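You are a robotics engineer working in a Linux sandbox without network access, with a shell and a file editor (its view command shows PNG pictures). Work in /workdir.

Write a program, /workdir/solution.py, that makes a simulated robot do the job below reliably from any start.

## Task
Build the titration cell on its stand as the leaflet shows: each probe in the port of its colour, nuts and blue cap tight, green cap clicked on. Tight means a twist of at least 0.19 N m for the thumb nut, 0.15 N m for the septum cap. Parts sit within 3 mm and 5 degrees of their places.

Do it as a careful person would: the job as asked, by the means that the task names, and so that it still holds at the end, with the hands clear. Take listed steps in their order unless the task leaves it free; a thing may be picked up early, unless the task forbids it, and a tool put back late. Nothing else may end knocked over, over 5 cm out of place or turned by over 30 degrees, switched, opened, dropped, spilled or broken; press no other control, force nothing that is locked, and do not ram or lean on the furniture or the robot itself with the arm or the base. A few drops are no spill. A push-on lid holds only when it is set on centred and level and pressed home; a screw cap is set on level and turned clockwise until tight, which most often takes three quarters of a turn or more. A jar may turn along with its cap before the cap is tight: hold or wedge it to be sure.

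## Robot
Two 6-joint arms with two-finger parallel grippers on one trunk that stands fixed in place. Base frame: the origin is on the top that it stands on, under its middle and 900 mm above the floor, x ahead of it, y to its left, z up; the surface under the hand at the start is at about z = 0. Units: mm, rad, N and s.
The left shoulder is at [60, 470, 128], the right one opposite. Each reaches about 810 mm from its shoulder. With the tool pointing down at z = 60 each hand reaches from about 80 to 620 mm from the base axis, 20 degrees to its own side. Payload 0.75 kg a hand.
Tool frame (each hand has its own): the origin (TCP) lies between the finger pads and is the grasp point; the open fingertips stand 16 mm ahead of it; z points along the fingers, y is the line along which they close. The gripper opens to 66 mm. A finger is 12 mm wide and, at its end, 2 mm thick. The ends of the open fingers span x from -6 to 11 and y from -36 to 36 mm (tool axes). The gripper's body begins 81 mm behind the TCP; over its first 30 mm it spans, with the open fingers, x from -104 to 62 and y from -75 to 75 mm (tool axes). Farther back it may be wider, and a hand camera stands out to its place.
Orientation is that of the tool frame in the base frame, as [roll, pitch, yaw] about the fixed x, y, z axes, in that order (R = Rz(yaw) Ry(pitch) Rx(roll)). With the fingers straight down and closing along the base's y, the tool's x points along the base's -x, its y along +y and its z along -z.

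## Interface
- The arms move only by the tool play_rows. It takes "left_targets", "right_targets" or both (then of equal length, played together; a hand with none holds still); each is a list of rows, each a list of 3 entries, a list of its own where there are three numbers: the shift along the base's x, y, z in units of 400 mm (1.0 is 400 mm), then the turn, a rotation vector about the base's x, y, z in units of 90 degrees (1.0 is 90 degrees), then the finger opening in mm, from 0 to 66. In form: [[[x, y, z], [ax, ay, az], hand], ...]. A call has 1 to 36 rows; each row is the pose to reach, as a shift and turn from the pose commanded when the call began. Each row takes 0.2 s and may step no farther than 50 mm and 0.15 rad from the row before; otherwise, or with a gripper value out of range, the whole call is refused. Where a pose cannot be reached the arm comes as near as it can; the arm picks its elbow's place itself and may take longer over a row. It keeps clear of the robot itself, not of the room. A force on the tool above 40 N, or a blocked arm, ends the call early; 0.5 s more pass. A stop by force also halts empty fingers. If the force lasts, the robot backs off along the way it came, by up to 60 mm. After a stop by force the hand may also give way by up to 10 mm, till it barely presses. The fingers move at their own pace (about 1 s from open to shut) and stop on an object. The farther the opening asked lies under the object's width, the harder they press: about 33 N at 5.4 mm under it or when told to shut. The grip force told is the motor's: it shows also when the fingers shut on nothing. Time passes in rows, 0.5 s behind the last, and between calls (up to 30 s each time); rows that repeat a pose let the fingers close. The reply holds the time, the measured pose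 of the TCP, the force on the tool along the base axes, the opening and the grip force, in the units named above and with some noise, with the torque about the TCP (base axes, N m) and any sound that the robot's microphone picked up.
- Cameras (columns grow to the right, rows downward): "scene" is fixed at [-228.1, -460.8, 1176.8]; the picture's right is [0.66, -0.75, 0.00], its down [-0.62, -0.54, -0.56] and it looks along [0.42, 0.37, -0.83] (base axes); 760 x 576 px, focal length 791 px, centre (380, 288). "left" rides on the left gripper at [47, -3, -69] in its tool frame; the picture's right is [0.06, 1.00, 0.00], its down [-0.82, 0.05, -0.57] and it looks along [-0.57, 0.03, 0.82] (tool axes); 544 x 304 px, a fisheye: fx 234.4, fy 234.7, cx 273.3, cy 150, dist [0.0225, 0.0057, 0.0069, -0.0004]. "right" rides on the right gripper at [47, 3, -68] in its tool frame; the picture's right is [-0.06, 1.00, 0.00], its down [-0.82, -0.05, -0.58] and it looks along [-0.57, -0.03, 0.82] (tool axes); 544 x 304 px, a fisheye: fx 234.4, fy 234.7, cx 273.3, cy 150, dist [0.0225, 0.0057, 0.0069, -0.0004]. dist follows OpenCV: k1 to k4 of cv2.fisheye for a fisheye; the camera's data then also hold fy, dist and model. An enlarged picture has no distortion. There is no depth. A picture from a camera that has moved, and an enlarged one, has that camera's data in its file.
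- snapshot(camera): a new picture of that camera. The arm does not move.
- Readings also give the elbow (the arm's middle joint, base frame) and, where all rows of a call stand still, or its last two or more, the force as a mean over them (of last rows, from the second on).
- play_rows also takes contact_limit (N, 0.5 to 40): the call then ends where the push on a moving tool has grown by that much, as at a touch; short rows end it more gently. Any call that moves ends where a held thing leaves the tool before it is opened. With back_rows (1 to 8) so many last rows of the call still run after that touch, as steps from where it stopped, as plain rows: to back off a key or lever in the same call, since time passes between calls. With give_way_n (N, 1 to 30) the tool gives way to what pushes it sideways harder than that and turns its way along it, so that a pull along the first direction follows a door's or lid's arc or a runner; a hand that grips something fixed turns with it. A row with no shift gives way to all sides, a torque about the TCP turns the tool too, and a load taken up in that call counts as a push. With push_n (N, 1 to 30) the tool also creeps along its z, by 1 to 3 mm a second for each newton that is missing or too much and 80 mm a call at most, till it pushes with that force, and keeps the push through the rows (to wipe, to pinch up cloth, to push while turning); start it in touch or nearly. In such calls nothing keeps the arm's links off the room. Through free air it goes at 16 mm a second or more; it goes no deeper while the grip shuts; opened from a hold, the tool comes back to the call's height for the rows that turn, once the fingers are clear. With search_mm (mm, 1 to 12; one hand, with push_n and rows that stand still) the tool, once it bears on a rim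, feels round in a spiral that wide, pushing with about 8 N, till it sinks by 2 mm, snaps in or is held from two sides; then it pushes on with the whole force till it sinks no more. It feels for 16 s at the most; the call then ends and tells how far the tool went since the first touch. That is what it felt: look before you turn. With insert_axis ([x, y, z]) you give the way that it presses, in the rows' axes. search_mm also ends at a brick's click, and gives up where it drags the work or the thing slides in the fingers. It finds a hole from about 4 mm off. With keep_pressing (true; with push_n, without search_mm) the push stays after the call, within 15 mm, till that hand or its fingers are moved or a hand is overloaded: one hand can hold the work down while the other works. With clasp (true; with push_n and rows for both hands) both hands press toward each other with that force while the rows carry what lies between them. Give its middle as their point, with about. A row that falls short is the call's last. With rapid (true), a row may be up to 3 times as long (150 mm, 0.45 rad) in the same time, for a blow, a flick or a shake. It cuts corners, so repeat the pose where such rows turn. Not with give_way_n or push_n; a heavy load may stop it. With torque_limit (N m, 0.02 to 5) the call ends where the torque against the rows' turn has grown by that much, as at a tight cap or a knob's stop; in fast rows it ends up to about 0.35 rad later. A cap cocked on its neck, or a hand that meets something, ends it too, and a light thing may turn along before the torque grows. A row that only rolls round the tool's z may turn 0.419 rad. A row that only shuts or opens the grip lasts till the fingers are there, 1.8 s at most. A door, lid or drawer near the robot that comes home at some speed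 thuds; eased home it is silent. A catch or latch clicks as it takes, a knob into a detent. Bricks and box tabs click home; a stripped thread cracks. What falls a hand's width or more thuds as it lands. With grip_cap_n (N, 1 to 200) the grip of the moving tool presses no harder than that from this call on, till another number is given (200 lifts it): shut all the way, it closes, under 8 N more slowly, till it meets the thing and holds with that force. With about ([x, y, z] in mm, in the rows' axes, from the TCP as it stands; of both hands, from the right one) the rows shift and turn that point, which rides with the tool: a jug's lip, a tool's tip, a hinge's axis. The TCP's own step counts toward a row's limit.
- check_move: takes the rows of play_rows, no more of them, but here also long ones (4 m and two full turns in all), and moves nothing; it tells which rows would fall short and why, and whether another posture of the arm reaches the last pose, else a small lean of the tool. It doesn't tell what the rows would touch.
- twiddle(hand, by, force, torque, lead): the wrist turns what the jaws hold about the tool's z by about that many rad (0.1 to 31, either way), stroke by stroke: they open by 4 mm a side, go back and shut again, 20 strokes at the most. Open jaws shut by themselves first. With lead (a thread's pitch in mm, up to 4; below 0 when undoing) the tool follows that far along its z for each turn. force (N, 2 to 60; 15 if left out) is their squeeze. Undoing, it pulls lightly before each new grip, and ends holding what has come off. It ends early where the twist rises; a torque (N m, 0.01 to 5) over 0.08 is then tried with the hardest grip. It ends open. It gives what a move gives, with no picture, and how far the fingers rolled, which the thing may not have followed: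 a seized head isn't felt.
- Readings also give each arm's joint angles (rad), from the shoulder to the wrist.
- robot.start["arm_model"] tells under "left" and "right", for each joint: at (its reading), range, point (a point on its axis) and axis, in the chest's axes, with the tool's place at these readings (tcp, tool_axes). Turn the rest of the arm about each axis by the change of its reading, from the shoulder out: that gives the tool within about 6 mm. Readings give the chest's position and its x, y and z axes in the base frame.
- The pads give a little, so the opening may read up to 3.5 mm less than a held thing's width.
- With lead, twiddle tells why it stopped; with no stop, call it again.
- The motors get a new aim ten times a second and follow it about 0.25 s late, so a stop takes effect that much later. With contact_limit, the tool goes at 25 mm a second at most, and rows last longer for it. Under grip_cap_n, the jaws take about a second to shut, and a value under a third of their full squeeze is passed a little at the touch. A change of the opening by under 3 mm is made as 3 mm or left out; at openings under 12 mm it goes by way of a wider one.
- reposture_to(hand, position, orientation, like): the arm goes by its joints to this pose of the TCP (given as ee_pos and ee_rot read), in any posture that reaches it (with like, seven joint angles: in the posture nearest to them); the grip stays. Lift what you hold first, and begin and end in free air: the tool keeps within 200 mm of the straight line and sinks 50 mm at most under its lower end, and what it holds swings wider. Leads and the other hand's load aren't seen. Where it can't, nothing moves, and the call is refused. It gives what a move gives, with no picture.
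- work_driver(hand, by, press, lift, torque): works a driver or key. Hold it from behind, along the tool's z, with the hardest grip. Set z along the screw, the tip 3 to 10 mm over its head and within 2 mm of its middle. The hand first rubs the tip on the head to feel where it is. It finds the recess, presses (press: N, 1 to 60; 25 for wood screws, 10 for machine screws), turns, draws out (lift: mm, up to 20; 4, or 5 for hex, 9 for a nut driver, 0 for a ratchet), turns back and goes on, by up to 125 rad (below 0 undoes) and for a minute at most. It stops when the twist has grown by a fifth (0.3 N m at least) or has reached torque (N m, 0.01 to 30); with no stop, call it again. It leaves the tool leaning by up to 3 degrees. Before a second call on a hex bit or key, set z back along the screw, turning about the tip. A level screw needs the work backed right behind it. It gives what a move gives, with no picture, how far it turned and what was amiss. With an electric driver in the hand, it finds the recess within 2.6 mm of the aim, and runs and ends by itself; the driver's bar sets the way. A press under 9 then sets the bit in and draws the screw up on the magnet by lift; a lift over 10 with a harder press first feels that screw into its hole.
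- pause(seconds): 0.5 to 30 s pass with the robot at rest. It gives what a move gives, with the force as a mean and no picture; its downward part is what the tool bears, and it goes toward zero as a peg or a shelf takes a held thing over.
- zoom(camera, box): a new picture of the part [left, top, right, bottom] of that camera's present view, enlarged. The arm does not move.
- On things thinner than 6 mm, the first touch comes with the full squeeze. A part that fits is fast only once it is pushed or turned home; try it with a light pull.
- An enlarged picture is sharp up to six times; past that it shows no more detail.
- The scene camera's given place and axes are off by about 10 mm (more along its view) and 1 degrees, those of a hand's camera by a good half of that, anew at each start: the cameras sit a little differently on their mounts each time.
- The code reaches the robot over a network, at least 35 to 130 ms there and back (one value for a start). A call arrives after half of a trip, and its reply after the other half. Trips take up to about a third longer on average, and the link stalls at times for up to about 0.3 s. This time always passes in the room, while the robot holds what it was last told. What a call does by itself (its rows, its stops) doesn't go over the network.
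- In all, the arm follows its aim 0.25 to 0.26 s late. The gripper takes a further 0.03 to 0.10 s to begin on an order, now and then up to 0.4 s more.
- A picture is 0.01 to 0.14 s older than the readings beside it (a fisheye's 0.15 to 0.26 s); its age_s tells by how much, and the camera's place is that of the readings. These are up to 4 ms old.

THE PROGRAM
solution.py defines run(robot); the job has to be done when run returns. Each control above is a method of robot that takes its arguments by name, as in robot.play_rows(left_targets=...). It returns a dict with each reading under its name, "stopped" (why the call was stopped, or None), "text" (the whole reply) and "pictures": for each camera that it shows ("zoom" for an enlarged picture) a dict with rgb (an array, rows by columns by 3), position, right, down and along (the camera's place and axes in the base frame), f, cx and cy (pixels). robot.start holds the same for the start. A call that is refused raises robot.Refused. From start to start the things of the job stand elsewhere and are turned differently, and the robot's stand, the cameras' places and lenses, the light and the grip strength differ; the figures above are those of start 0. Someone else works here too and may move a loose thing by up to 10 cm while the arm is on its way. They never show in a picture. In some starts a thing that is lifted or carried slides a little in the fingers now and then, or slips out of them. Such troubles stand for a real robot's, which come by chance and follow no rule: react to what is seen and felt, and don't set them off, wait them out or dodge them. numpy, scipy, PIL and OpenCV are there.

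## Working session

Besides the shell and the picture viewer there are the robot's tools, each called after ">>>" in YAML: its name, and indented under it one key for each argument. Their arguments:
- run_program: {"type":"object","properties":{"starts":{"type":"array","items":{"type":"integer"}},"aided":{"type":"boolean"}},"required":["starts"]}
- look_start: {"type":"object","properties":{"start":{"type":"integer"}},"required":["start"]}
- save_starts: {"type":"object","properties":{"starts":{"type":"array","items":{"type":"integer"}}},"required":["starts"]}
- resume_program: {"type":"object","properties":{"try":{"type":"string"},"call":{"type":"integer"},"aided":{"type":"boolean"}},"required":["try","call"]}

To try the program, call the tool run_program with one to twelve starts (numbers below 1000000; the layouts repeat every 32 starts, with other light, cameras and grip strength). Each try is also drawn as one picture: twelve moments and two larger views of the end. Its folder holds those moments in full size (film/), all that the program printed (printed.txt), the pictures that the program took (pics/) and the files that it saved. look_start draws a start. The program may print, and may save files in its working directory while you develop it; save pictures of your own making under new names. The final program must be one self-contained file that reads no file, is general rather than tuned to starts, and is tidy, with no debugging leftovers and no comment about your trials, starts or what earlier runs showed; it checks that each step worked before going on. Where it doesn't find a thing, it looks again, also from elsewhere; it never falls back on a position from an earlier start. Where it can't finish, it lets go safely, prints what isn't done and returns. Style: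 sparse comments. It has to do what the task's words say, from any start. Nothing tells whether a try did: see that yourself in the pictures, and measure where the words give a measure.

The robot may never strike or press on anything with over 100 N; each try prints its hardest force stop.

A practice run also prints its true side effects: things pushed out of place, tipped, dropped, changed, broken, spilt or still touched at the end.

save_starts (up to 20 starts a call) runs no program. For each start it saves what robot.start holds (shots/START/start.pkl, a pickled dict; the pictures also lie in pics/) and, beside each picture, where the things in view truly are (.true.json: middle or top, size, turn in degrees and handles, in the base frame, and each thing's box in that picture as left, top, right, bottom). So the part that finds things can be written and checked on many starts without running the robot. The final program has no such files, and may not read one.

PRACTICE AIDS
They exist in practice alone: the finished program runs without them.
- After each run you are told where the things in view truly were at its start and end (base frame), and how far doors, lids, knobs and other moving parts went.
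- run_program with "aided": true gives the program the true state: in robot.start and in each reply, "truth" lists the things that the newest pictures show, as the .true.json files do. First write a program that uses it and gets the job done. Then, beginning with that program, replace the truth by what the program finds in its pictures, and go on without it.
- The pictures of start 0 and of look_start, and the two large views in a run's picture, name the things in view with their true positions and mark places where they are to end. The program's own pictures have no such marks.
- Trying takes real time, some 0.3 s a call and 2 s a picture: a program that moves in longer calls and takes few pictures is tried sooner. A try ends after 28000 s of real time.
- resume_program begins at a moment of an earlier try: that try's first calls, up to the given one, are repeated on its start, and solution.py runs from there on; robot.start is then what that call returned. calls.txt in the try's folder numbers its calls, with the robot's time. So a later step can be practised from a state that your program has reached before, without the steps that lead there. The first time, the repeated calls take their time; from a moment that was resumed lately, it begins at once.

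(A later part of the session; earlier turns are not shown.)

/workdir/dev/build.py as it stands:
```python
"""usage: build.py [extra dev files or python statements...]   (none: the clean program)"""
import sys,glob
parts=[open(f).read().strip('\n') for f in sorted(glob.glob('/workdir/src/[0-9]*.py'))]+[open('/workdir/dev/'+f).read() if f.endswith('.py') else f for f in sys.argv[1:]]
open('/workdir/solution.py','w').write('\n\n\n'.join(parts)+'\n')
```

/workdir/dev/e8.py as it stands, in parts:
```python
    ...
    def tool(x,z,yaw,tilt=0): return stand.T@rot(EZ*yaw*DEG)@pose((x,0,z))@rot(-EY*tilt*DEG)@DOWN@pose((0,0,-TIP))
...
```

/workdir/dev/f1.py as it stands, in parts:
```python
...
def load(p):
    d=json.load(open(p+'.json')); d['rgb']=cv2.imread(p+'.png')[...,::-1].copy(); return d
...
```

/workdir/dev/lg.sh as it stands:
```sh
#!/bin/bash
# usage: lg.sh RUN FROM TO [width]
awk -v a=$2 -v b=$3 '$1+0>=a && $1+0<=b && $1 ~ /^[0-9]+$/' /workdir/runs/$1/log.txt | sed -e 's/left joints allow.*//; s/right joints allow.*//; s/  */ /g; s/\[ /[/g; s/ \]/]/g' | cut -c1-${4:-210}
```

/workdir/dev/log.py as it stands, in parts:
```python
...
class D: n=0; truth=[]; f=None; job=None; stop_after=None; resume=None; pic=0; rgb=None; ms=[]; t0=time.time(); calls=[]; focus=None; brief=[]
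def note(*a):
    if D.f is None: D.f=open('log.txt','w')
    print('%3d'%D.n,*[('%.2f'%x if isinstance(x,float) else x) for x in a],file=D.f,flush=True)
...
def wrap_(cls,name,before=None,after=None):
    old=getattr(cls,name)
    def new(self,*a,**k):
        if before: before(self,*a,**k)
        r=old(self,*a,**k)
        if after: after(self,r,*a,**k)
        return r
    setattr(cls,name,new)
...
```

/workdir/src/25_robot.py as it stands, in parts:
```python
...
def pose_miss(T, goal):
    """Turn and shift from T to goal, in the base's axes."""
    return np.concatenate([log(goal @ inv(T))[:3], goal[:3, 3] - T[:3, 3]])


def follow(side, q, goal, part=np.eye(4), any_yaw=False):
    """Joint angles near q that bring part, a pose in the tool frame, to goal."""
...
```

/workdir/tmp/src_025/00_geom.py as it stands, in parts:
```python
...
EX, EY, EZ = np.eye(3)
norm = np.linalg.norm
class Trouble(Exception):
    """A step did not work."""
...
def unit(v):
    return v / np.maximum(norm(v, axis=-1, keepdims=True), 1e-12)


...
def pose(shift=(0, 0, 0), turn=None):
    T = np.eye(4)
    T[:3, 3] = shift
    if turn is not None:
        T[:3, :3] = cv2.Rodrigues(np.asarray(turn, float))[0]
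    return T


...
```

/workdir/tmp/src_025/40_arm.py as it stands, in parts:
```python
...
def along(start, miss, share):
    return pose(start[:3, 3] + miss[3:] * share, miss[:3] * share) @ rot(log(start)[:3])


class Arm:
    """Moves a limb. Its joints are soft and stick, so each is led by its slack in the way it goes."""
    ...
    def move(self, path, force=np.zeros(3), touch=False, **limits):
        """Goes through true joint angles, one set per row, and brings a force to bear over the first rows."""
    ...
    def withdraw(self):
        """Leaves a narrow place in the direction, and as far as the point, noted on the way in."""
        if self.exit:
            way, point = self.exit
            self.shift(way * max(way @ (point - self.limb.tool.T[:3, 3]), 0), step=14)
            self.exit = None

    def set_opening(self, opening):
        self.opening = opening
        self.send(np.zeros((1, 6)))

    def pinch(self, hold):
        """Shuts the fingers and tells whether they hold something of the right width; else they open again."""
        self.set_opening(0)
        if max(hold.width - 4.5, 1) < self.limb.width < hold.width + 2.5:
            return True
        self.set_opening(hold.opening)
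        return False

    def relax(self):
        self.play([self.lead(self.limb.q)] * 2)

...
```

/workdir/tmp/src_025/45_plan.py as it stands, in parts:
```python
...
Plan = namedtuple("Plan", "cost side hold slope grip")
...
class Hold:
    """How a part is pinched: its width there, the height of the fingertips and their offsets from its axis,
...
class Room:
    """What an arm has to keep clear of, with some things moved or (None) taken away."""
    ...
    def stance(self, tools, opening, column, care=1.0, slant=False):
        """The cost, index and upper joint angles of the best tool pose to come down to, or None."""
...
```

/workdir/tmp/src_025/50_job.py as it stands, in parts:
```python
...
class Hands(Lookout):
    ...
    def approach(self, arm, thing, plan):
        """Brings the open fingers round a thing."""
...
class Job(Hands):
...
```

>>> resume_program:
  try: "025_start15"
  call: 758
  aided: true

```text
start 15: the program ran to its end; ended at 1591 s after 133 calls; force stops 0; side effects: none; picture: runs/028_start15/film.png
truly, at the start (base frame, mm): cell stirrer stand middle [730.0, -148.0, 77.0], turned -104.0 degrees; centring ring middle [428.0, -310.0, 8.0], turned -75.0 degrees; glass titration cell middle [390.0, -163.0, 41.0], turned 54.0 degrees; stirring cross middle [621.0, 217.0, 9.0], turned 142.0 degrees; seal ring middle [677.0, -441.0, 6.0], turned -108.0 degrees; cell head middle [470.0, -523.0, 16.0], turned -146.0 degrees; rubber septum middle [583.0, -138.0, 7.0], turned -115.0 degrees; drying tube middle [416.0, 117.0, 101.0], turned 87.0 degrees; platinum electrode middle [421.0, 217.0, 67.0], turned 87.0 degrees; dosing tip middle [418.0, 167.0, 63.0], turned 87.0 degrees; drain tube middle [414.0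, 67.0, 63.0], turned 87.0 degrees; thumb nut middle [556.0, 342.0, 9.0], turned 84.0 degrees; thumb nut middle [505.0, 253.0, 13.0], turned -43.0 degrees; thumb nut middle [656.0, 125.0, 9.0], turned -2.0 degrees; septum cap middle [471.0, 153.0, 15.0], turned 5.0 degrees; vent cap middle [448.0, 335.0, 10.0], turned 79.0 degrees
truly, at the end (base frame, mm): cell stirrer stand middle [402.0, -95.0, 77.0], turned -93.0 degrees; centring ring middle [403.0, -96.0, 46.0], turned -46.0 degrees; glass titration cell middle [401.0, -96.0, 79.0], turned 90.0 degrees; stirring cross middle [406.0, -102.0, 48.0], turned -152.0 degrees; seal ring middle [402.0, -97.0, 119.0], turned -21.0 degrees; cell head middle [415.0, -96.0, 141.0], turned -93.0 degrees; drying tube middle [416.0, 117.0, 101.0], turned 87.0 degrees; platinum electrode middle [421.0, 217.0, 67.0], turned 87.0 degrees; dosing tip middle [418.0, 167.0, 63.0], turned 87.0 degrees; drain tube middle [414.0, 67.0, 63.0], turned 87.0 degrees; thumb nut middle [367.0, -150.0, 147.0], turned 134.0 degrees; thumb nut middle [372.0, -36.0, 148.0], turned -121.0 degrees; thumb nut middle [468.0, -98.0, 148.0], turned -48.0 degrees; septum cap middle [403.0, -95.0, 157.0], turned 103.0 degrees; vent cap middle [448.0, 335.0, 10.0], turned 79.0 degrees
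Stopped: dev stop
left ['drain tube', 'dosing tip', 'electrode', 'drying tube', 'green cap']
calls 891 cpu 109 real 2121 [475.0, -279.0] y-129 cross [-1. -1.] [469.0, -260.0] y-125 cross [-1. -4.] [467.0, -256.0] y-123 cross [ 0. -4.] [465.0, -252.0] y-121 cross [-1. -4.] [464.0, -251.0] y-120 cross [ 0. -4.] [460.0, -243.0] y-118 cross [ 0. -5.] [459.0, -238.0] y-118 cross [ 0. -6.] | w3.7 dz1.1 [434.0, -166.0] y-105 cross [ 3. -7.] | w5.5 dz-0.4 [402.0, -95.0] y-93 cross [ 4. -7.]
```

```bash
cd /workdir/dev; ./lg.sh 028_start15 758 830 230 | grep -v 'blue cap true' | head -90
```

```text
758 DRAG [-57. -33.] [-90. 180.] [] [478. -285.] -131
759 . play r 20 t1312 p [476.9 -191.3 115.6] F [1.7 1.2 2.7] Mz -0.01 q1.96 w 31.80 0.10 
760 # s f2038 head85/0 blue89/0 nut96/0 nut85/0 nut71/0 stan54/1
761 # r f236 fing92/1 head40/7!(37) blue100/1 nut100/0 nut90/1 stan56/11
762 . play r 6 t1314 p [484.5 -212.7 88.3] F [10.4 9.7 -0.4] Mz -0.06 q2.01 w 31.80 0.10 
763 # r f275 fing88/1 head49/3 nut100/0 stan59/1
764 . play r 5 t1316 p [487.6 -228.3 69.5] F [9.3 7.9 -1.2] Mz -0.08 q2.05 w 31.80 0.10 
765 . play r 1 t1317 p [486.9 -226.9 69.6] F [2.2 2.3 -2.3] Mz 0.03 q2.06 w 5.50 33.40 
766 . play r 28 t1320 p [483.1 -218.6 68.] F [3.1 3.3 1.3] Mz -0.07 q2.06 w 5.50 32.80 stopped in row 12 (right hand): the arm was blocked; the commanded pose is now the measured one stops so far: 1 | stopped in row 12 (right hand
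766 trouble stopped in row 12 (right hand): the arm was blocked; the commanded pose is now the measured one
767 . play r 2 t1321 p [483.1 -218.6 68.] F [1. 2.4 -0.5] Mz 0.03 q2.06 w 5.50 32.90 stops so far: 1
768 . play r 1 t1322 p [484.6 -220.9 67.6] F [6.5 5.5 0.6] Mz -0.02 q2.06 w 31.80 0.10 stops so far: 1
769 . play r 7 t1324 p [479. -189.3 113.8] F [-8.8 -9.1 -1.7] Mz 0.08 q1.99 w 31.80 0.00 stops so far: 1
770 # s f2038 head84/2 blue89/0 nut82/1 stan54/0
771 # r f229 fing93/0 head33/1!(38) blue93/1 nut100/4 nut92/3 stan60/1
771 DRAG [-57. -33.] [-90. 180.] [] [477. -281.] -129
772 . play r 5 t1335 p [474.3 -187. 111.3] F [-1.9 -1.5 -0.1] Mz 0.09 q1.98 w 31.80 0.00 stops so far: 1
773 # s f2049 head90/1 blue89/1 nut95/1 nut82/1 nut74/1 stan57/0
774 # r f239 fing93/1 head26/2!(53) blue100/2 nut100/7 nut74/0 stan52/2
775 . play r 6 t1337 p [480. -209.4 91.6] F [8.9 9.1 -0.9] Mz -0.03 q2.04 w 31.80 0.00 stops so far: 1
776 # r f276 fing88/0 head58/0 blue93/1!(13) nut100/1 stan58/2
777 . play r 5 t1339 p [483.8 -224.7 71.] F [9.1 8.3 -1.9] Mz -0.02 q2.06 w 31.80 0.00 stops so far: 1
778 . play r 1 t1340 p [482.7 -222.4 70.4] F [6.3 6.8 -0.5] Mz -0.11 q2.07 w 5.50 33.20 stops so far: 1
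779 . play r 18 t1344 p [470.3 -194.9 68.2] F [5.6 7. 2.7] Mz -0.12 q2.07 w 5.50 32.90 stopped in row 17 (right hand): the arm was blocked; the commanded pose is now the measured one stops so far: 2 | stopped in row 17 (right hand
779 trouble stopped in row 17 (right hand): the arm was blocked; the commanded pose is now the measured one
780 . play r 2 t1345 p [470.3 -195. 68.2] F [4.3 5. 1.6] Mz -0.06 q2.07 w 5.50 32.80 stops so far: 2
781 . play r 1 t1346 p [472.4 -198.9 67.5] F [6. 5.3 1.] Mz -0.09 q2.07 w 32.60 0.00 stops so far: 2
782 . play r 7 t1348 p [465.6 -169.3 114.3] F [-8.6 -9.5 -1.4] Mz 0.07 q1.99 w 32.60 0.10 stops so far: 2
783 # s f2071 head83/1 blue86/1 nut89/1 nut84/0 nut81/2 stan63/0
784 # r f233 fing93/0 head21/0!(51) blue86/1 nut100/5 nut81/2 stan54/3
784 DRAG [-57. -33.] [-90. 165.] [] [471. -262.] -124
785 . play r 5 t1361 p [465.2 -167.5 115.7] F [-2.2 -2.4 0.6] Mz -0.03 q2.00 w 32.60 0.00 stops so far: 2
786 # s f2083 head92/0 blue88/1 nut80/1 nut83/0 nut80/2 stan59/0
787 # r f240 fing93/1 head18/0!(52) blue96/0 nut98/3 nut89/4 stan56/4
788 . play r 6 t1363 p [470.6 -190.4 89.9] F [9.5 11.2 -1.5] Mz -0.04 q2.05 w 32.60 0.10 stops so far: 2
789 # r f280 fing93/0 head56/2 nut100/0 stan58/2
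790 . play r 5 t1365 p [473.1 -204.6 69.5] F [9.4 9.4 -1.] Mz -0.08 q2.08 w 32.60 0.00 stops so far: 2
791 . play r 1 t1366 p [472.7 -204.2 69.5] F [4.5 5.7 -1.] Mz -0.04 q2.09 w 4.80 33.20 stops so far: 2
792 . play r 17 t1369 p [468. -196.3 68.4] F [4.2 5.9 1.4] Mz -0.08 q2.09 w 5.50 32.70 stopped in row 12 (right hand): the arm was blocked; the commanded pose is now the measured one stops so far: 3 | stopped in row 12 (right hand
792 trouble stopped in row 12 (right hand): the arm was blocked; the commanded pose is now the measured one
793 . play r 2 t1370 p [468. -196.3 68.4] F [3.3 5. 0.3] Mz -0.05 q2.09 w 5.50 32.70 stops so far: 3
794 . play r 1 t1371 p [469. -199. 66.6] F [5.9 5.6 0.3] Mz -0.02 q2.09 w 31.80 0.10 stops so far: 3
795 . play r 7 t1373 p [463.8 -167.2 112.5] F [-9.7 -10.2 -1.7] Mz 0.06 q2.01 w 31.80 0.10 stops so far: 3
796 # s f2094 head86/0 blue95/1 nut86/1 nut81/0 nut25/0!(8) stan57/0
797 # r f231 fing93/0 head17/2!(61) blue100/2 nut100/2 nut73/2 stan55/5
797 DRAG [-57. -33.] [-90. 150.] [] [469. -258.] -123
798 . play r 5 t1385 p [459.7 -164.8 110.2] F [9.1 9.6 0.6] Mz -0.08 q2.01 w 31.80 0.10 stops so far: 3
799 # s f2106 head92/0 blue89/2 nut83/0 nut85/0 nut77/1 stan60/0
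800 # r f239 fing93/0 head27/0!(54) blue97/2 nut100/0 nut77/0 stan59/3
801 . play r 5 t1387 p [465.6 -185.6 89.7] F [10.5 11.5 -0.3] Mz -0.05 q2.05 w 31.80 0.10 stops so far: 3
802 # r f284 fing94/0 head68/1 nut100/0 stan64/2
803 . play r 5 t1389 p [468.6 -201.2 70.1] F [9.1 10. -1.8] Mz -0.07 q2.08 w 31.80 0.00 stops so far: 3
804 . play r 1 t1390 p [468.5 -199.9 68.9] F [9.1 10.7 -0.3] Mz -0.13 q2.09 w 4.80 33.00 stops so far: 3
805 . play r 16 t1393 p [463.2 -191.8 68.] F [4.4 6.4 2.] Mz -0.13 q2.09 w 5.50 33.30 stopped in row 12 (right hand): the arm was blocked; the commanded pose is now the measured one stops so far: 4 | stopped in row 12 (right hand)
805 trouble stopped in row 12 (right hand): the arm was blocked; the commanded pose is now the measured one
806 . play r 2 t1394 p [463.2 -191.8 68.1] F [4.7 5.3 0.8] Mz -0.13 q2.09 w 5.50 33.10 stops so far: 4
807 . play r 1 t1396 p [463.8 -194.5 66.] F [6.3 7.3 0.9] Mz -0.02 q2.09 w 31.80 0.10 stops so far: 4
808 . play r 7 t1398 p [457.8 -162.3 112.6] F [-9.1 -9.8 -1.9] Mz 0.05 q2.01 w 31.80 0.00 stops so far: 4
809 # s f2083 head89/0 blue90/1 nut79/1 nut80/0 nut79/1 stan61/0
810 # r f222 fing94/0 head14/0!(61) blue79/2 nut100/4 nut74/1 stan53/2
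810 DRAG [-57. -33.] [-75. 135.] [] [466. -254.] -120
811 . play r 5 t1412 p [456. -158.6 114.3] F [-1.2 -1.3 -0.1] Mz 0.05 q2.01 w 31.80 0.10 stops so far: 4
812 # s f2071 head89/0 blue88/1 nut86/0 nut83/0 nut76/1 stan57/0
813 # r f241 fing94/0 head14/0!(66) blue97/1 nut100/1 nut76/3 stan61/7
814 . play r 6 t1414 p [460.3 -181.6 89.8] F [10.6 10.8 -1.2] Mz -0.08 q2.07 w 31.80 0.10 stops so far: 4
815 # r f285 fing95/0 head74/1 nut100/0 stan74/3
816 . play r 5 t1416 p [464.2 -196.7 71.3] F [7. 6.5 -1.2] Mz -0.05 q2.10 w 31.80 0.00 stops so far: 4
817 . play r 1 t1418 p [463.6 -194.7 70.9] F [7.8 9.3 -0.4] Mz -0.19 q2.10 w 5.20 33.20 stops so far: 4
818 . play r 14 t1420 p [462. -191.4 70.7] F [6.8 8.8 4.4] Mz -0.10 q2.10 w 5.50 33.20 stopped in row 11 (right hand): the arm was blocked; the commanded pose is now the measured one stops so far: 5 | stopped in row 11 (right hand
818 trouble stopped in row 11 (right hand): the arm was blocked; the commanded pose is now the measured one
819 . play r 2 t1422 p [461.9 -191.5 70.7] F [6.6 7.3 3.9] Mz -0.10 q2.10 w 5.50 33.30 stops so far: 5
820 . play r 1 t1423 p [461.3 -191.3 70.4] F [-5.6 -4.8 -0.1] Mz 0.10 q2.10 w 31.40 0.00 stops so far: 5
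821 . play r 9 t1425 p [453.8 -156.1 116.1] F [-8.6 -10.7 -1.8] Mz 0.09 q2.01 w 31.40 0.00 stops so far: 5
822 # s f2071 head89/0 blue92/1 nut90/1 nut82/0 nut80/2 stan55/0
823 # r f238 fing94/0 head12/0!(63) blue86/0 nut96/1 nut67/1 stan58/1
823 DRAG [-57. -33.] [-75. 135.] [] [466. -253.] -120
824 . play r 5 t1440 p [454.7 -157.5 115.1] F [11.4 12.4 1.5] Mz -0.06 q2.01 w 31.40 0.00 stops so far: 5
825 # s f2071 head91/0 blue82/1 nut86/0 nut83/0 nut82/0 stan62/0
826 # r f242 fing94/1 head14/2!(58) blue100/1 nut100/1 nut74/1 stan55/4
827 . play r 8 t1443 p [459. -180.7 89.8] F [10. 10.3 -0.2] Mz -0.03 q2.07 w 31.40 0.00 stops so far: 5
828 # r f286 fing94/0 head78/0 nut100/0 stan69/3
829 . play r 5 t1444 p [463.2 -194.8 73.4] F [8.3 8.5 -1.] Mz -0.08 q2.10 w 31.40 0.00 stops so far: 5
830 . play r 3 t1446 p [462.9 -196.9 70.3] F [7.3 9.2 -1.5] Mz -0.05 q2.10 w 31.40 0.10 stops so far: 5
```

```bash
cd /workdir/dev; cat > hx.py <<'E'
def _haul(self, goal):
    start, path = self.limb.tool.T, [self.limb.angles]
    miss = pose_miss(start, goal)
    for share in np.linspace(0, 1, int(norm(miss[3:]) / D.pace) + 2):
        path.append(follow(self.side, path[-1], along(start, miss, share), self.limb.tool.local))
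    way = unit(miss[3:])
    for newtons in D.forces:
        self.move(path, way * newtons + EZ * D.lift)
        if pose_miss(self.limb.tool.T, goal)[3:] @ way < 8:
            break
        path = path[-1:] * 6
    D.brief.append('| w%.1f dz%.1f'%(self.limb.width,self.limb.tool.T[2,3]-start[2,3]))
Arm.haul=_haul
D.pulls=0; D.forces=6,9,12
def _crs(J,*a,**k):
    T={u['name'][:6]:u for u in D.truth}; d=np.subtract(T['stirri']['centre'],T['cell s']['centre'])[:2]
    D.brief.append('%s y%d cross %s'%(T['cell s']['centre'][:2],T['cell s']['yaw'],d)); D.pulls+=1
    if D.pulls>=2: raise KeyError('end')
wrap_(Hands,'pull',after=_crs)
E
cd ..; python dev/build.py log.py hx.py "D.resume='/workdir/runs/025_start15/ck_758.pkl'" "D.stop_after=5" "D.pace,D.lift=1.3,7"
```

```text
(no output)
```

>>> resume_program:
  try: "025_start15"
  call: 758
  aided: true

```text
start 15: the program ran to its end; ended at 1397 s after 36 calls; force stops 0; side effects: none; picture: runs/029_start15/film.png
truly, at the start (base frame, mm): cell stirrer stand middle [730.0, -148.0, 77.0], turned -104.0 degrees; centring ring middle [428.0, -310.0, 8.0], turned -75.0 degrees; glass titration cell middle [390.0, -163.0, 41.0], turned 54.0 degrees; stirring cross middle [621.0, 217.0, 9.0], turned 142.0 degrees; seal ring middle [677.0, -441.0, 6.0], turned -108.0 degrees; cell head middle [470.0, -523.0, 16.0], turned -146.0 degrees; rubber septum middle [583.0, -138.0, 7.0], turned -115.0 degrees; drying tube middle [416.0, 117.0, 101.0], turned 87.0 degrees; platinum electrode middle [421.0, 217.0, 67.0], turned 87.0 degrees; dosing tip middle [418.0, 167.0, 63.0], turned 87.0 degrees; drain tube middle [414.0, 67.0, 63.0], turned 87.0 degrees; thumb nut middle [556.0, 342.0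, 9.0], turned 84.0 degrees; thumb nut middle [505.0, 253.0, 13.0], turned -43.0 degrees; thumb nut middle [656.0, 125.0, 9.0], turned -2.0 degrees; septum cap middle [471.0, 153.0, 15.0], turned 5.0 degrees; vent cap middle [448.0, 335.0, 10.0], turned 79.0 degrees
truly, at the end (base frame, mm): cell stirrer stand middle [426.0, -140.0, 77.0], turned -102.0 degrees; centring ring middle [427.0, -141.0, 46.0], turned -53.0 degrees; glass titration cell middle [426.0, -141.0, 79.0], turned 81.0 degrees; stirring cross middle [428.0, -148.0, 48.0], turned -162.0 degrees; seal ring middle [426.0, -143.0, 119.0], turned -30.0 degrees; cell head middle [439.0, -143.0, 141.0], turned -102.0 degrees; drying tube middle [416.0, 117.0, 101.0], turned 87.0 degrees; platinum electrode middle [421.0, 217.0, 67.0], turned 87.0 degrees; dosing tip middle [418.0, 167.0, 63.0], turned 87.0 degrees; drain tube middle [414.0, 67.0, 63.0], turned 87.0 degrees; thumb nut middle [383.0, -190.0, 147.0], turned 123.0 degrees; thumb nut middle [406.0, -78.0, 148.0], turned -130.0 degrees; thumb nut middle [491.0, -154.0, 148.0], turned -57.0 degrees; septum cap middle [427.0, -141.0, 157.0], turned 94.0 degrees; vent cap middle [448.0, 335.0, 10.0], turned 79.0 degrees; probe holder middle [497.0, 138.0, 37.0], turned 87.0 degrees
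^^^^^^^^^^^^^^^^^^^^^^^^^^^^^^^^^^^
  File "solution.py", line 2283, in new
    r=old(self,*a,**k)
  File "solution.py", line 2175, in arrange
    self.persist(step, 16)
    ~~~~~~~~~~~~^^^^^^^^^^
  File "solution.py", line 2145, in persist
    if step():
       ~~~~^^
  File "solution.py", line 2172, in step
    self.pull(drag)
    ~~~~~~~~~^^^^^^
  File "solution.py", line 2284, in new
    if after: after(self,r,*a,**k)
              ~~~~~^^^^^^^^^^^^^^^
  File "solution.py", line 2398, in _crs
    if D.pulls>=2: raise KeyError('end')
                   ^^^^^^^^^^^^^^^^^^^^^
KeyError: 'end'

calls 794 cpu 19 real 220 | w4.1 dz1.5 [447.0, -200.0] y-118 cross [-1. -8.] | w3.3 dz1.7 [426.0, -140.0] y-102 cross [ 2. -8.]
```

```bash
cd /workdir; python dev/build.py log.py hx.py "D.resume='/workdir/runs/025_start15/ck_758.pkl'" "D.stop_after=5" "D.pace,D.lift=13,7"
```

```text
(no output)
```

>>> resume_program:
  try: "025_start15"
  call: 758
  aided: true

```text
start 15: the program ran to its end; ended at 1368 s after 30 calls; force stops 0; side effects: none; picture: runs/030_start15/film.png
truly, at the start (base frame, mm): cell stirrer stand middle [730.0, -148.0, 77.0], turned -104.0 degrees; centring ring middle [428.0, -310.0, 8.0], turned -75.0 degrees; glass titration cell middle [390.0, -163.0, 41.0], turned 54.0 degrees; stirring cross middle [621.0, 217.0, 9.0], turned 142.0 degrees; seal ring middle [677.0, -441.0, 6.0], turned -108.0 degrees; cell head middle [470.0, -523.0, 16.0], turned -146.0 degrees; rubber septum middle [583.0, -138.0, 7.0], turned -115.0 degrees; drying tube middle [416.0, 117.0, 101.0], turned 87.0 degrees; platinum electrode middle [421.0, 217.0, 67.0], turned 87.0 degrees; dosing tip middle [418.0, 167.0, 63.0], turned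 87.0 degrees; drain tube middle [414.0, 67.0, 63.0], turned 87.0 degrees; thumb nut middle [556.0, 342.0, 9.0], turned 84.0 degrees; thumb nut middle [505.0, 253.0, 13.0], turned -43.0 degrees; thumb nut middle [656.0, 125.0, 9.0], turned -2.0 degrees; septum cap middle [471.0, 153.0, 15.0], turned 5.0 degrees; vent cap middle [448.0, 335.0, 10.0], turned 79.0 degrees
truly, at the end (base frame, mm): cell stirrer stand middle [431.0, -149.0, 77.0], turned -98.0 degrees; centring ring middle [432.0, -150.0, 46.0], turned -51.0 degrees; glass titration cell middle [431.0, -150.0, 79.0], turned 85.0 degrees; stirring cross middle [433.0, -156.0, 48.0], turned -160.0 degrees; seal ring middle [431.0, -151.0, 119.0], turned -26.0 degrees; cell head middle [444.0, -151.0, 141.0], turned -98.0 degrees; drying tube middle [416.0, 117.0, 101.0], turned 87.0 degrees; platinum electrode middle [421.0, 217.0, 67.0], turned 87.0 degrees; dosing tip middle [418.0, 167.0, 63.0], turned 87.0 degrees; drain tube middle [414.0, 67.0, 63.0], turned 87.0 degrees; thumb nut middle [391.0, -201.0, 147.0], turned 128.0 degrees; thumb nut middle [406.0, -88.0, 148.0], turned -126.0 degrees; thumb nut middle [497.0, -157.0, 148.0], turned -53.0 degrees; septum cap middle [432.0, -149.0, 157.0], turned 98.0 degrees; vent cap middle [448.0, 335.0, 10.0], turned 79.0 degrees; leaflet middle [167.0, -114.0, 133.0], turned 89.0 degrees
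^^^^^^^^^^^^^^^^^^^^^^^^^^^^^^^^^^^
  File "solution.py", line 2283, in new
    r=old(self,*a,**k)
  File "solution.py", line 2175, in arrange
    self.persist(step, 16)
    ~~~~~~~~~~~~^^^^^^^^^^
  File "solution.py", line 2145, in persist
    if step():
       ~~~~^^
  File "solution.py", line 2172, in step
    self.pull(drag)
    ~~~~~~~~~^^^^^^
  File "solution.py", line 2284, in new
    if after: after(self,r,*a,**k)
              ~~~~~^^^^^^^^^^^^^^^
  File "solution.py", line 2398, in _crs
    if D.pulls>=2: raise KeyError('end')
                   ^^^^^^^^^^^^^^^^^^^^^
KeyError: 'end'

calls 788 cpu 18 real 108 | w4.4 dz1.8 [455.0, -199.0] y-112 cross [-1. -8.] | w3.7 dz1.2 [431.0, -149.0] y-98 cross [ 2. -7.]
```

```bash
cd /workdir/dev; (python dry.py 0 1 2 5 6 7 8 9 > ../tmp/d1.txt & python dry.py 10 11 12 13 14 16 18 19 > ../tmp/d2.txt; wait); cat ../tmp/d1.txt ../tmp/d2.txt
python - <<'E'
import pickle,glob,numpy as np
for f in sorted(glob.glob('/workdir/runs/*/calls.pkl')):
    try: C=pickle.load(open(f,'rb'))
    except Exception: continue
    P=[(tuple(u['centre'][:2]),u['yaw']) for c in C if isinstance(c,tuple) and len(c)==3 for u in (c[2].get('truth') or []) if u['name']=='probe holder']
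    if len(set(P))>1: print(f.split('/')[3],list(dict.fromkeys(P))[:5])
E
```

```text
0 cen:l12 gla:l0 (cro:r0) cro:l13 sea:l0 hea:l0 nut:l40@l (nut:r12) nut:l0@l (nut:r0) nut:l0@l (sep:r0) sep:l12 blu:l0@l dra:l24 dry:l33 dos:l45 ele:r58 (gre:r24) gre:l24 12s
1 cen:l12 gla:l0 (cro:r0) cro:l13 sea:l0 hea:l0 nut:l0@l nut:l33@l nut:r24@l sep:l12 blu:l24@l dra:l24 dry:l33 dos:l40 ele:r52 gre:l24 10s
2 cen:l12 gla:l0 (cro:r33) cro:l13 sea:l0 hea:l0 nut:l24@l nut:l12@l nut:r0@l sep:r24 blu:l12@l ele:r24 dos:r40 dry:r33 dra:r24 gre:l12 11s
5 cen:l12 gla:l0 (cro:l33) cro:l13 sea:l0 hea:l0 (nut:r48*) nut:l0@l (nut:r24) nut:l0@l nut:r24@l sep:l24 blu:r40@l dra:l24 dry:l33 dos:l45 ele:r45 gre:l0 14s
6 cen:l12 gla:l0 (cro:r0) cro:l13 sea:l0 hea:l0 nut:l0@l nut:l0@l nut:l24@l sep:l24 blu:r40@l dry:l33 dra:l24 dos:l45 ele:r45 (gre:r0) gre:l0 11s
7 (gla:l0) D-30,90l24 cen:r12 gla:l0 (cro:r12) cro:r13 sea:l0 hea:l0 nut:r24@r nut:r24@l nut:r12@l sep:l0 blu:r12@l dra:r33 ele:r12 dos:r24 dry:r12 gre:r12 18s
8 (cro:l24) D75,0l24 cen:l12 gla:l0 (cro:l24) cro:l13 sea:l0 hea:l0 nut:l0@l nut:l12@l nut:r45@l sep:l0 blu:l12@l dra:l24 dos:r40 dry:r33 ele:l58 gre:r33 16s
9 cen:l12 gla:l0 (cro:r12) cro:l13 sea:l0 hea:l0 nut:l0@l (nut:r24) nut:l12@l nut:r24@l sep:l12 blu:l12@l dra:l24 dry:l33 dos:l45 ele:r45 (gre:r12) gre:l0 12s
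10 D-15,-30r24 cen:r12 gla:r12 cro:r13 sea:l24 hea:l24 nut:r0@r nut:r0@r nut:r0@r sep:l24 blu:r0@r dos:r0 ele:r0 dry:r0 dra:r0 gre:r0 8s
11 (gla:l0) D60,0l24 cen:l12 gla:l0 (cro:r33) cro:l13 sea:l0 hea:l0 nut:l0@l (nut:r33) nut:l24@l nut:r33@l (sep:r0) sep:l0 blu:l33@l ele:l40 dra:l12 dry:l12 dos:l24 (gre:r0) gre:l0 12s
12 cen:l12 gla:l12 cro:l13 sea:l0 hea:l0 nut:r24@l nut:r24@l nut:r0@r sep:r12 blu:r12@l ele:r33 dos:r40 dry:r24 dra:r24 gre:l24 11s
13 cen:l12 gla:l0 (cro:r0) cro:l13 sea:l0 hea:l0 nut:l24@l nut:l0@l nut:l40@l sep:l0 blu:l0@l dos:l33 dra:l12 dry:l12 ele:l40 gre:l24 8s
14 cen:l12 gla:l0 (cro:l34*) cro:l13 sea:l0 hea:l0 nut:l0@l nut:l12@l nut:l24@l (sep:r24) sep:l12 blu:l12@l D-30,-30r40 dra:l24 dry:l33 dos:l45 ele:r52 (gre:r0) gre:l0 16s
16 cen:l12 gla:l12 (cro:r0) cro:l13 sea:l0 hea:l0 nut:l0@l nut:l12@l nut:l33@l sep:l0 blu:l12@l dra:l24 dry:l24 dos:r40 ele:l52 gre:l0 10s
18 cen:l12 gla:l0 (cro:r40) cro:l13 sea:l0 hea:l0 nut:l0@l nut:l33@l nut:r24@l sep:l0 blu:l33@l dra:l24 dry:l24 dos:l40 ele:r40 gre:l33 10s
19 D45,0r24 cen:l12 gla:l0 (cro:r9*) cro:r13 sea:l0 hea:l12 nut:r24@r nut:r12@l nut:r0@r sep:r12 blu:r0@r ele:r0 dos:r12 dry:r0 dra:r0 gre:r24 9s
```

```bash
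cd /workdir/dev; cat > rx.py <<'E'
def _work(J):
    W=J.world; rack=W['rack']; arm=J.arms['left']; D.W=W
    hold=Hold(39.4,62,spare=18,step=180,lift=80)
    grips=[pose((x,80,0))@g for x in(0,) for g in hold.grips(0)]
    st=Room(W,'left').stance([rack.T@g for g in grips],hold.opening,hold.lift)
    note('stance',st)
    plan=Plan(0,'left',hold,0,grips[st.index])
    J.approach(arm,rack,plan)
    ok=arm.pinch(hold); note('pinched',ok)
    home=arm.limb.tool.T
    for goal in (pose((0,-90,0))@home,home):
        start, path = arm.limb.tool.T, [arm.limb.angles]
        miss = pose_miss(start, goal)
        for share in np.linspace(0, 1, int(norm(miss[3:]) / 5) + 2):
            path.append(follow(arm.side, path[-1], along(start, miss, share), arm.limb.tool.local))
        with suppress(Stopped): arm.move(path, unit(miss[3:])*2+EZ*1.5)
        note('miss',pose_miss(arm.limb.tool.T,goal)*(57,57,57,1,1,1))
        J.robot.snapshot(camera='scene')
        D.brief.append([(u['centre'],u['yaw'],u['tilt']) for u in D.truth if u['name'] in('probe holder','platinum electrode')])
    arm.relax(); arm.set_opening(hold.opening); arm.withdraw()
    raise Trouble('dev stop')
Job.work=_work
E
cd ..; python dev/build.py log.py rx.py "D.resume='/workdir/runs/025_start15/ck_758.pkl'"
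```

```text
(no output)
```

>>> resume_program:
  try: "025_start15"
  call: 758
  aided: true

```text
start 15: the program ran to its end; ended at 1343 s after 18 calls; force stops 0; side effects: none; picture: runs/031_start15/film.png
truly, at the start (base frame, mm): cell stirrer stand middle [730.0, -148.0, 77.0], turned -104.0 degrees; centring ring middle [428.0, -310.0, 8.0], turned -75.0 degrees; glass titration cell middle [390.0, -163.0, 41.0], turned 54.0 degrees; stirring cross middle [621.0, 217.0, 9.0], turned 142.0 degrees; seal ring middle [677.0, -441.0, 6.0], turned -108.0 degrees; cell head middle [470.0, -523.0, 16.0], turned -146.0 degrees; rubber septum middle [583.0, -138.0, 7.0], turned -115.0 degrees; drying tube middle [416.0, 117.0, 101.0], turned 87.0 degrees; platinum electrode middle [421.0, 217.0, 67.0], turned 87.0 degrees; dosing tip middle [418.0, 167.0, 63.0], turned 87.0 degrees; drain tube middle [414.0, 67.0, 63.0], turned 87.0 degrees; thumb nut middle [556.0, 342.0, 9.0], turned 84.0 degrees; thumb nut middle [505.0, 253.0, 13.0], turned -43.0 degrees; thumb nut middle [656.0, 125.0, 9.0], turned -2.0 degrees; septum cap middle [471.0, 153.0, 15.0], turned 5.0 degrees; vent cap middle [448.0, 335.0, 10.0], turned 79.0 degrees
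truly, at the end (base frame, mm): cell stirrer stand middle [477.0, -282.0, 77.0], turned -131.0 degrees; centring ring middle [476.0, -282.0, 46.0], turned -81.0 degrees; glass titration cell middle [475.0, -283.0, 79.0], turned 51.0 degrees; stirring cross middle [475.0, -284.0, 48.0], turned 169.0 degrees; seal ring middle [475.0, -284.0, 119.0], turned -59.0 degrees; cell head middle [486.0, -291.0, 141.0], turned -131.0 degrees; drying tube middle [420.0, 121.0, 101.0], turned 89.0 degrees; platinum electrode middle [423.0, 221.0, 67.0], turned 92.0 degrees; dosing tip middle [422.0, 170.0, 63.0], turned 79.0 degrees; drain tube middle [419.0, 71.0, 63.0], turned 88.0 degrees; thumb nut middle [414.0, -304.0, 147.0], turned 93.0 degrees; thumb nut middle [489.0, -218.0, 148.0], turned -160.0 degrees; thumb nut middle [526.0, -326.0, 148.0], turned -87.0 degrees; septum cap middle [477.0, -283.0, 157.0], turned 65.0 degrees; vent cap middle [448.0, 335.0, 10.0], turned 79.0 degrees
Stopped: dev stop
left ['drain tube', 'dosing tip', 'electrode', 'drying tube', 'green cap']
calls 776 cpu 1 real 63 [([414.0, 120.0, 67.0], 89.0, 0)] [([422.0, 220.0, 67.0], 88.0, 1)]
```

```bash
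cd /workdir/dev; ./lg.sh 031_start15 758 830 200 | cut -c1-220
```

```text
758 stance Stance(cost=np.float64(1.9005394638803101), index=1, above=array([-0.74, 0.46, 1.15, -0. , 1.53, 0.87]))
758 PICK rack left slope 0 [498. 139. 37.]
759 . play r 30 t1305 p [184.2 -671. 313.6] F [1.5 -3. 4.5] Mz 0.01 q-0.07 w 40.00 0.00 
760 . play l 21 t1310 p [463.9 415.9 238.4] F [-6.3 1. -2.9] Mz 0.00 q-0.56 w 57.40 0.00 
761 . play l 15 t1313 p [414.3 143.4 161.3] F [-5.6 5.2 -1.8] Mz -0.03 q-0.85 w 57.40 0.10 
762 # l f219 fing100/2 rack96/0 head46/2!(14) elec100/2 drai100/3 dosi100/1 dryi76/0 stan71/3
762 rack | stand e [1. -3. 1.2]
763 . play l 7 t1316 p [415.4 140.8 102.2] F [0.8 -0.8 3.1] Mz 0.00 q-0.85 w 57.40 0.10 
764 # l f219 fing100/2 rack100/0 elec99/1 dosi100/0 dryi79/1 stan65/0
764 rack | stand e [1. -3. 1.2]
765 . play l 5 t1317 p [416.3 141.8 79.2] F [0.5 -0.8 2.1] Mz -0.02 q-0.85 w 57.40 0.10 
766 . play l 1 t1319 p [415.9 142. 76.5] F [-3.5 2.4 -0.4] Mz 0.05 q-0.85 w 40.00 33.00 
766 pinched True
767 . play l 22 t1324 p [412.1 46.7 77.3] F [-9.4 12.9 -3.4] Mz 0.18 q-0.71 w 40.00 33.60 
767 miss [0.8 -0.71 -1.02 5.15 6.23 0.05]
769 . play l 23 t1329 p [418.8 145.8 76.3] F [7.4 -10.4 -0.2] Mz 0.10 q-0.84 w 40.00 32.90 
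769 miss [-0.91 0.87 -0.4 -3.08 -3.59 -0.03]
771 . play l 2 t1330 p [418.7 145.9 76.3] F [0.7 -1.8 -0.5] Mz 0.00 q-0.84 w 40.00 32.80 
772 . play l 1 t1331 p [419. 146.2 76.4] F [0.7 -0.4 -0.1] Mz 0.01 q-0.84 w 57.70 0.00 
773 . play l 8 t1334 p [417.7 146.6 158.2] F [0.5 -0.3 -3.6] Mz 0.01 q-0.84 w 57.70 0.00 
773 trouble dev stop
774 . play l 21 t1338 p [358.5 603.2 283.8] F [4.5 1.8 2.3] Mz 0.05 q-0.28 w 57.70 0.00 
775 . play l 17 t1342 p [183.8 670. 316.3] F [2.4 3.4 2.3] Mz -0.01 q0.02 w 57.70 0.00 
776 # s f1518 rack41/1!(13) head86/1 blue89/0 nut85/0 nut87/0 nut70/0 stan61/0
776 rack | stand e [1. -3. 1.2]
```

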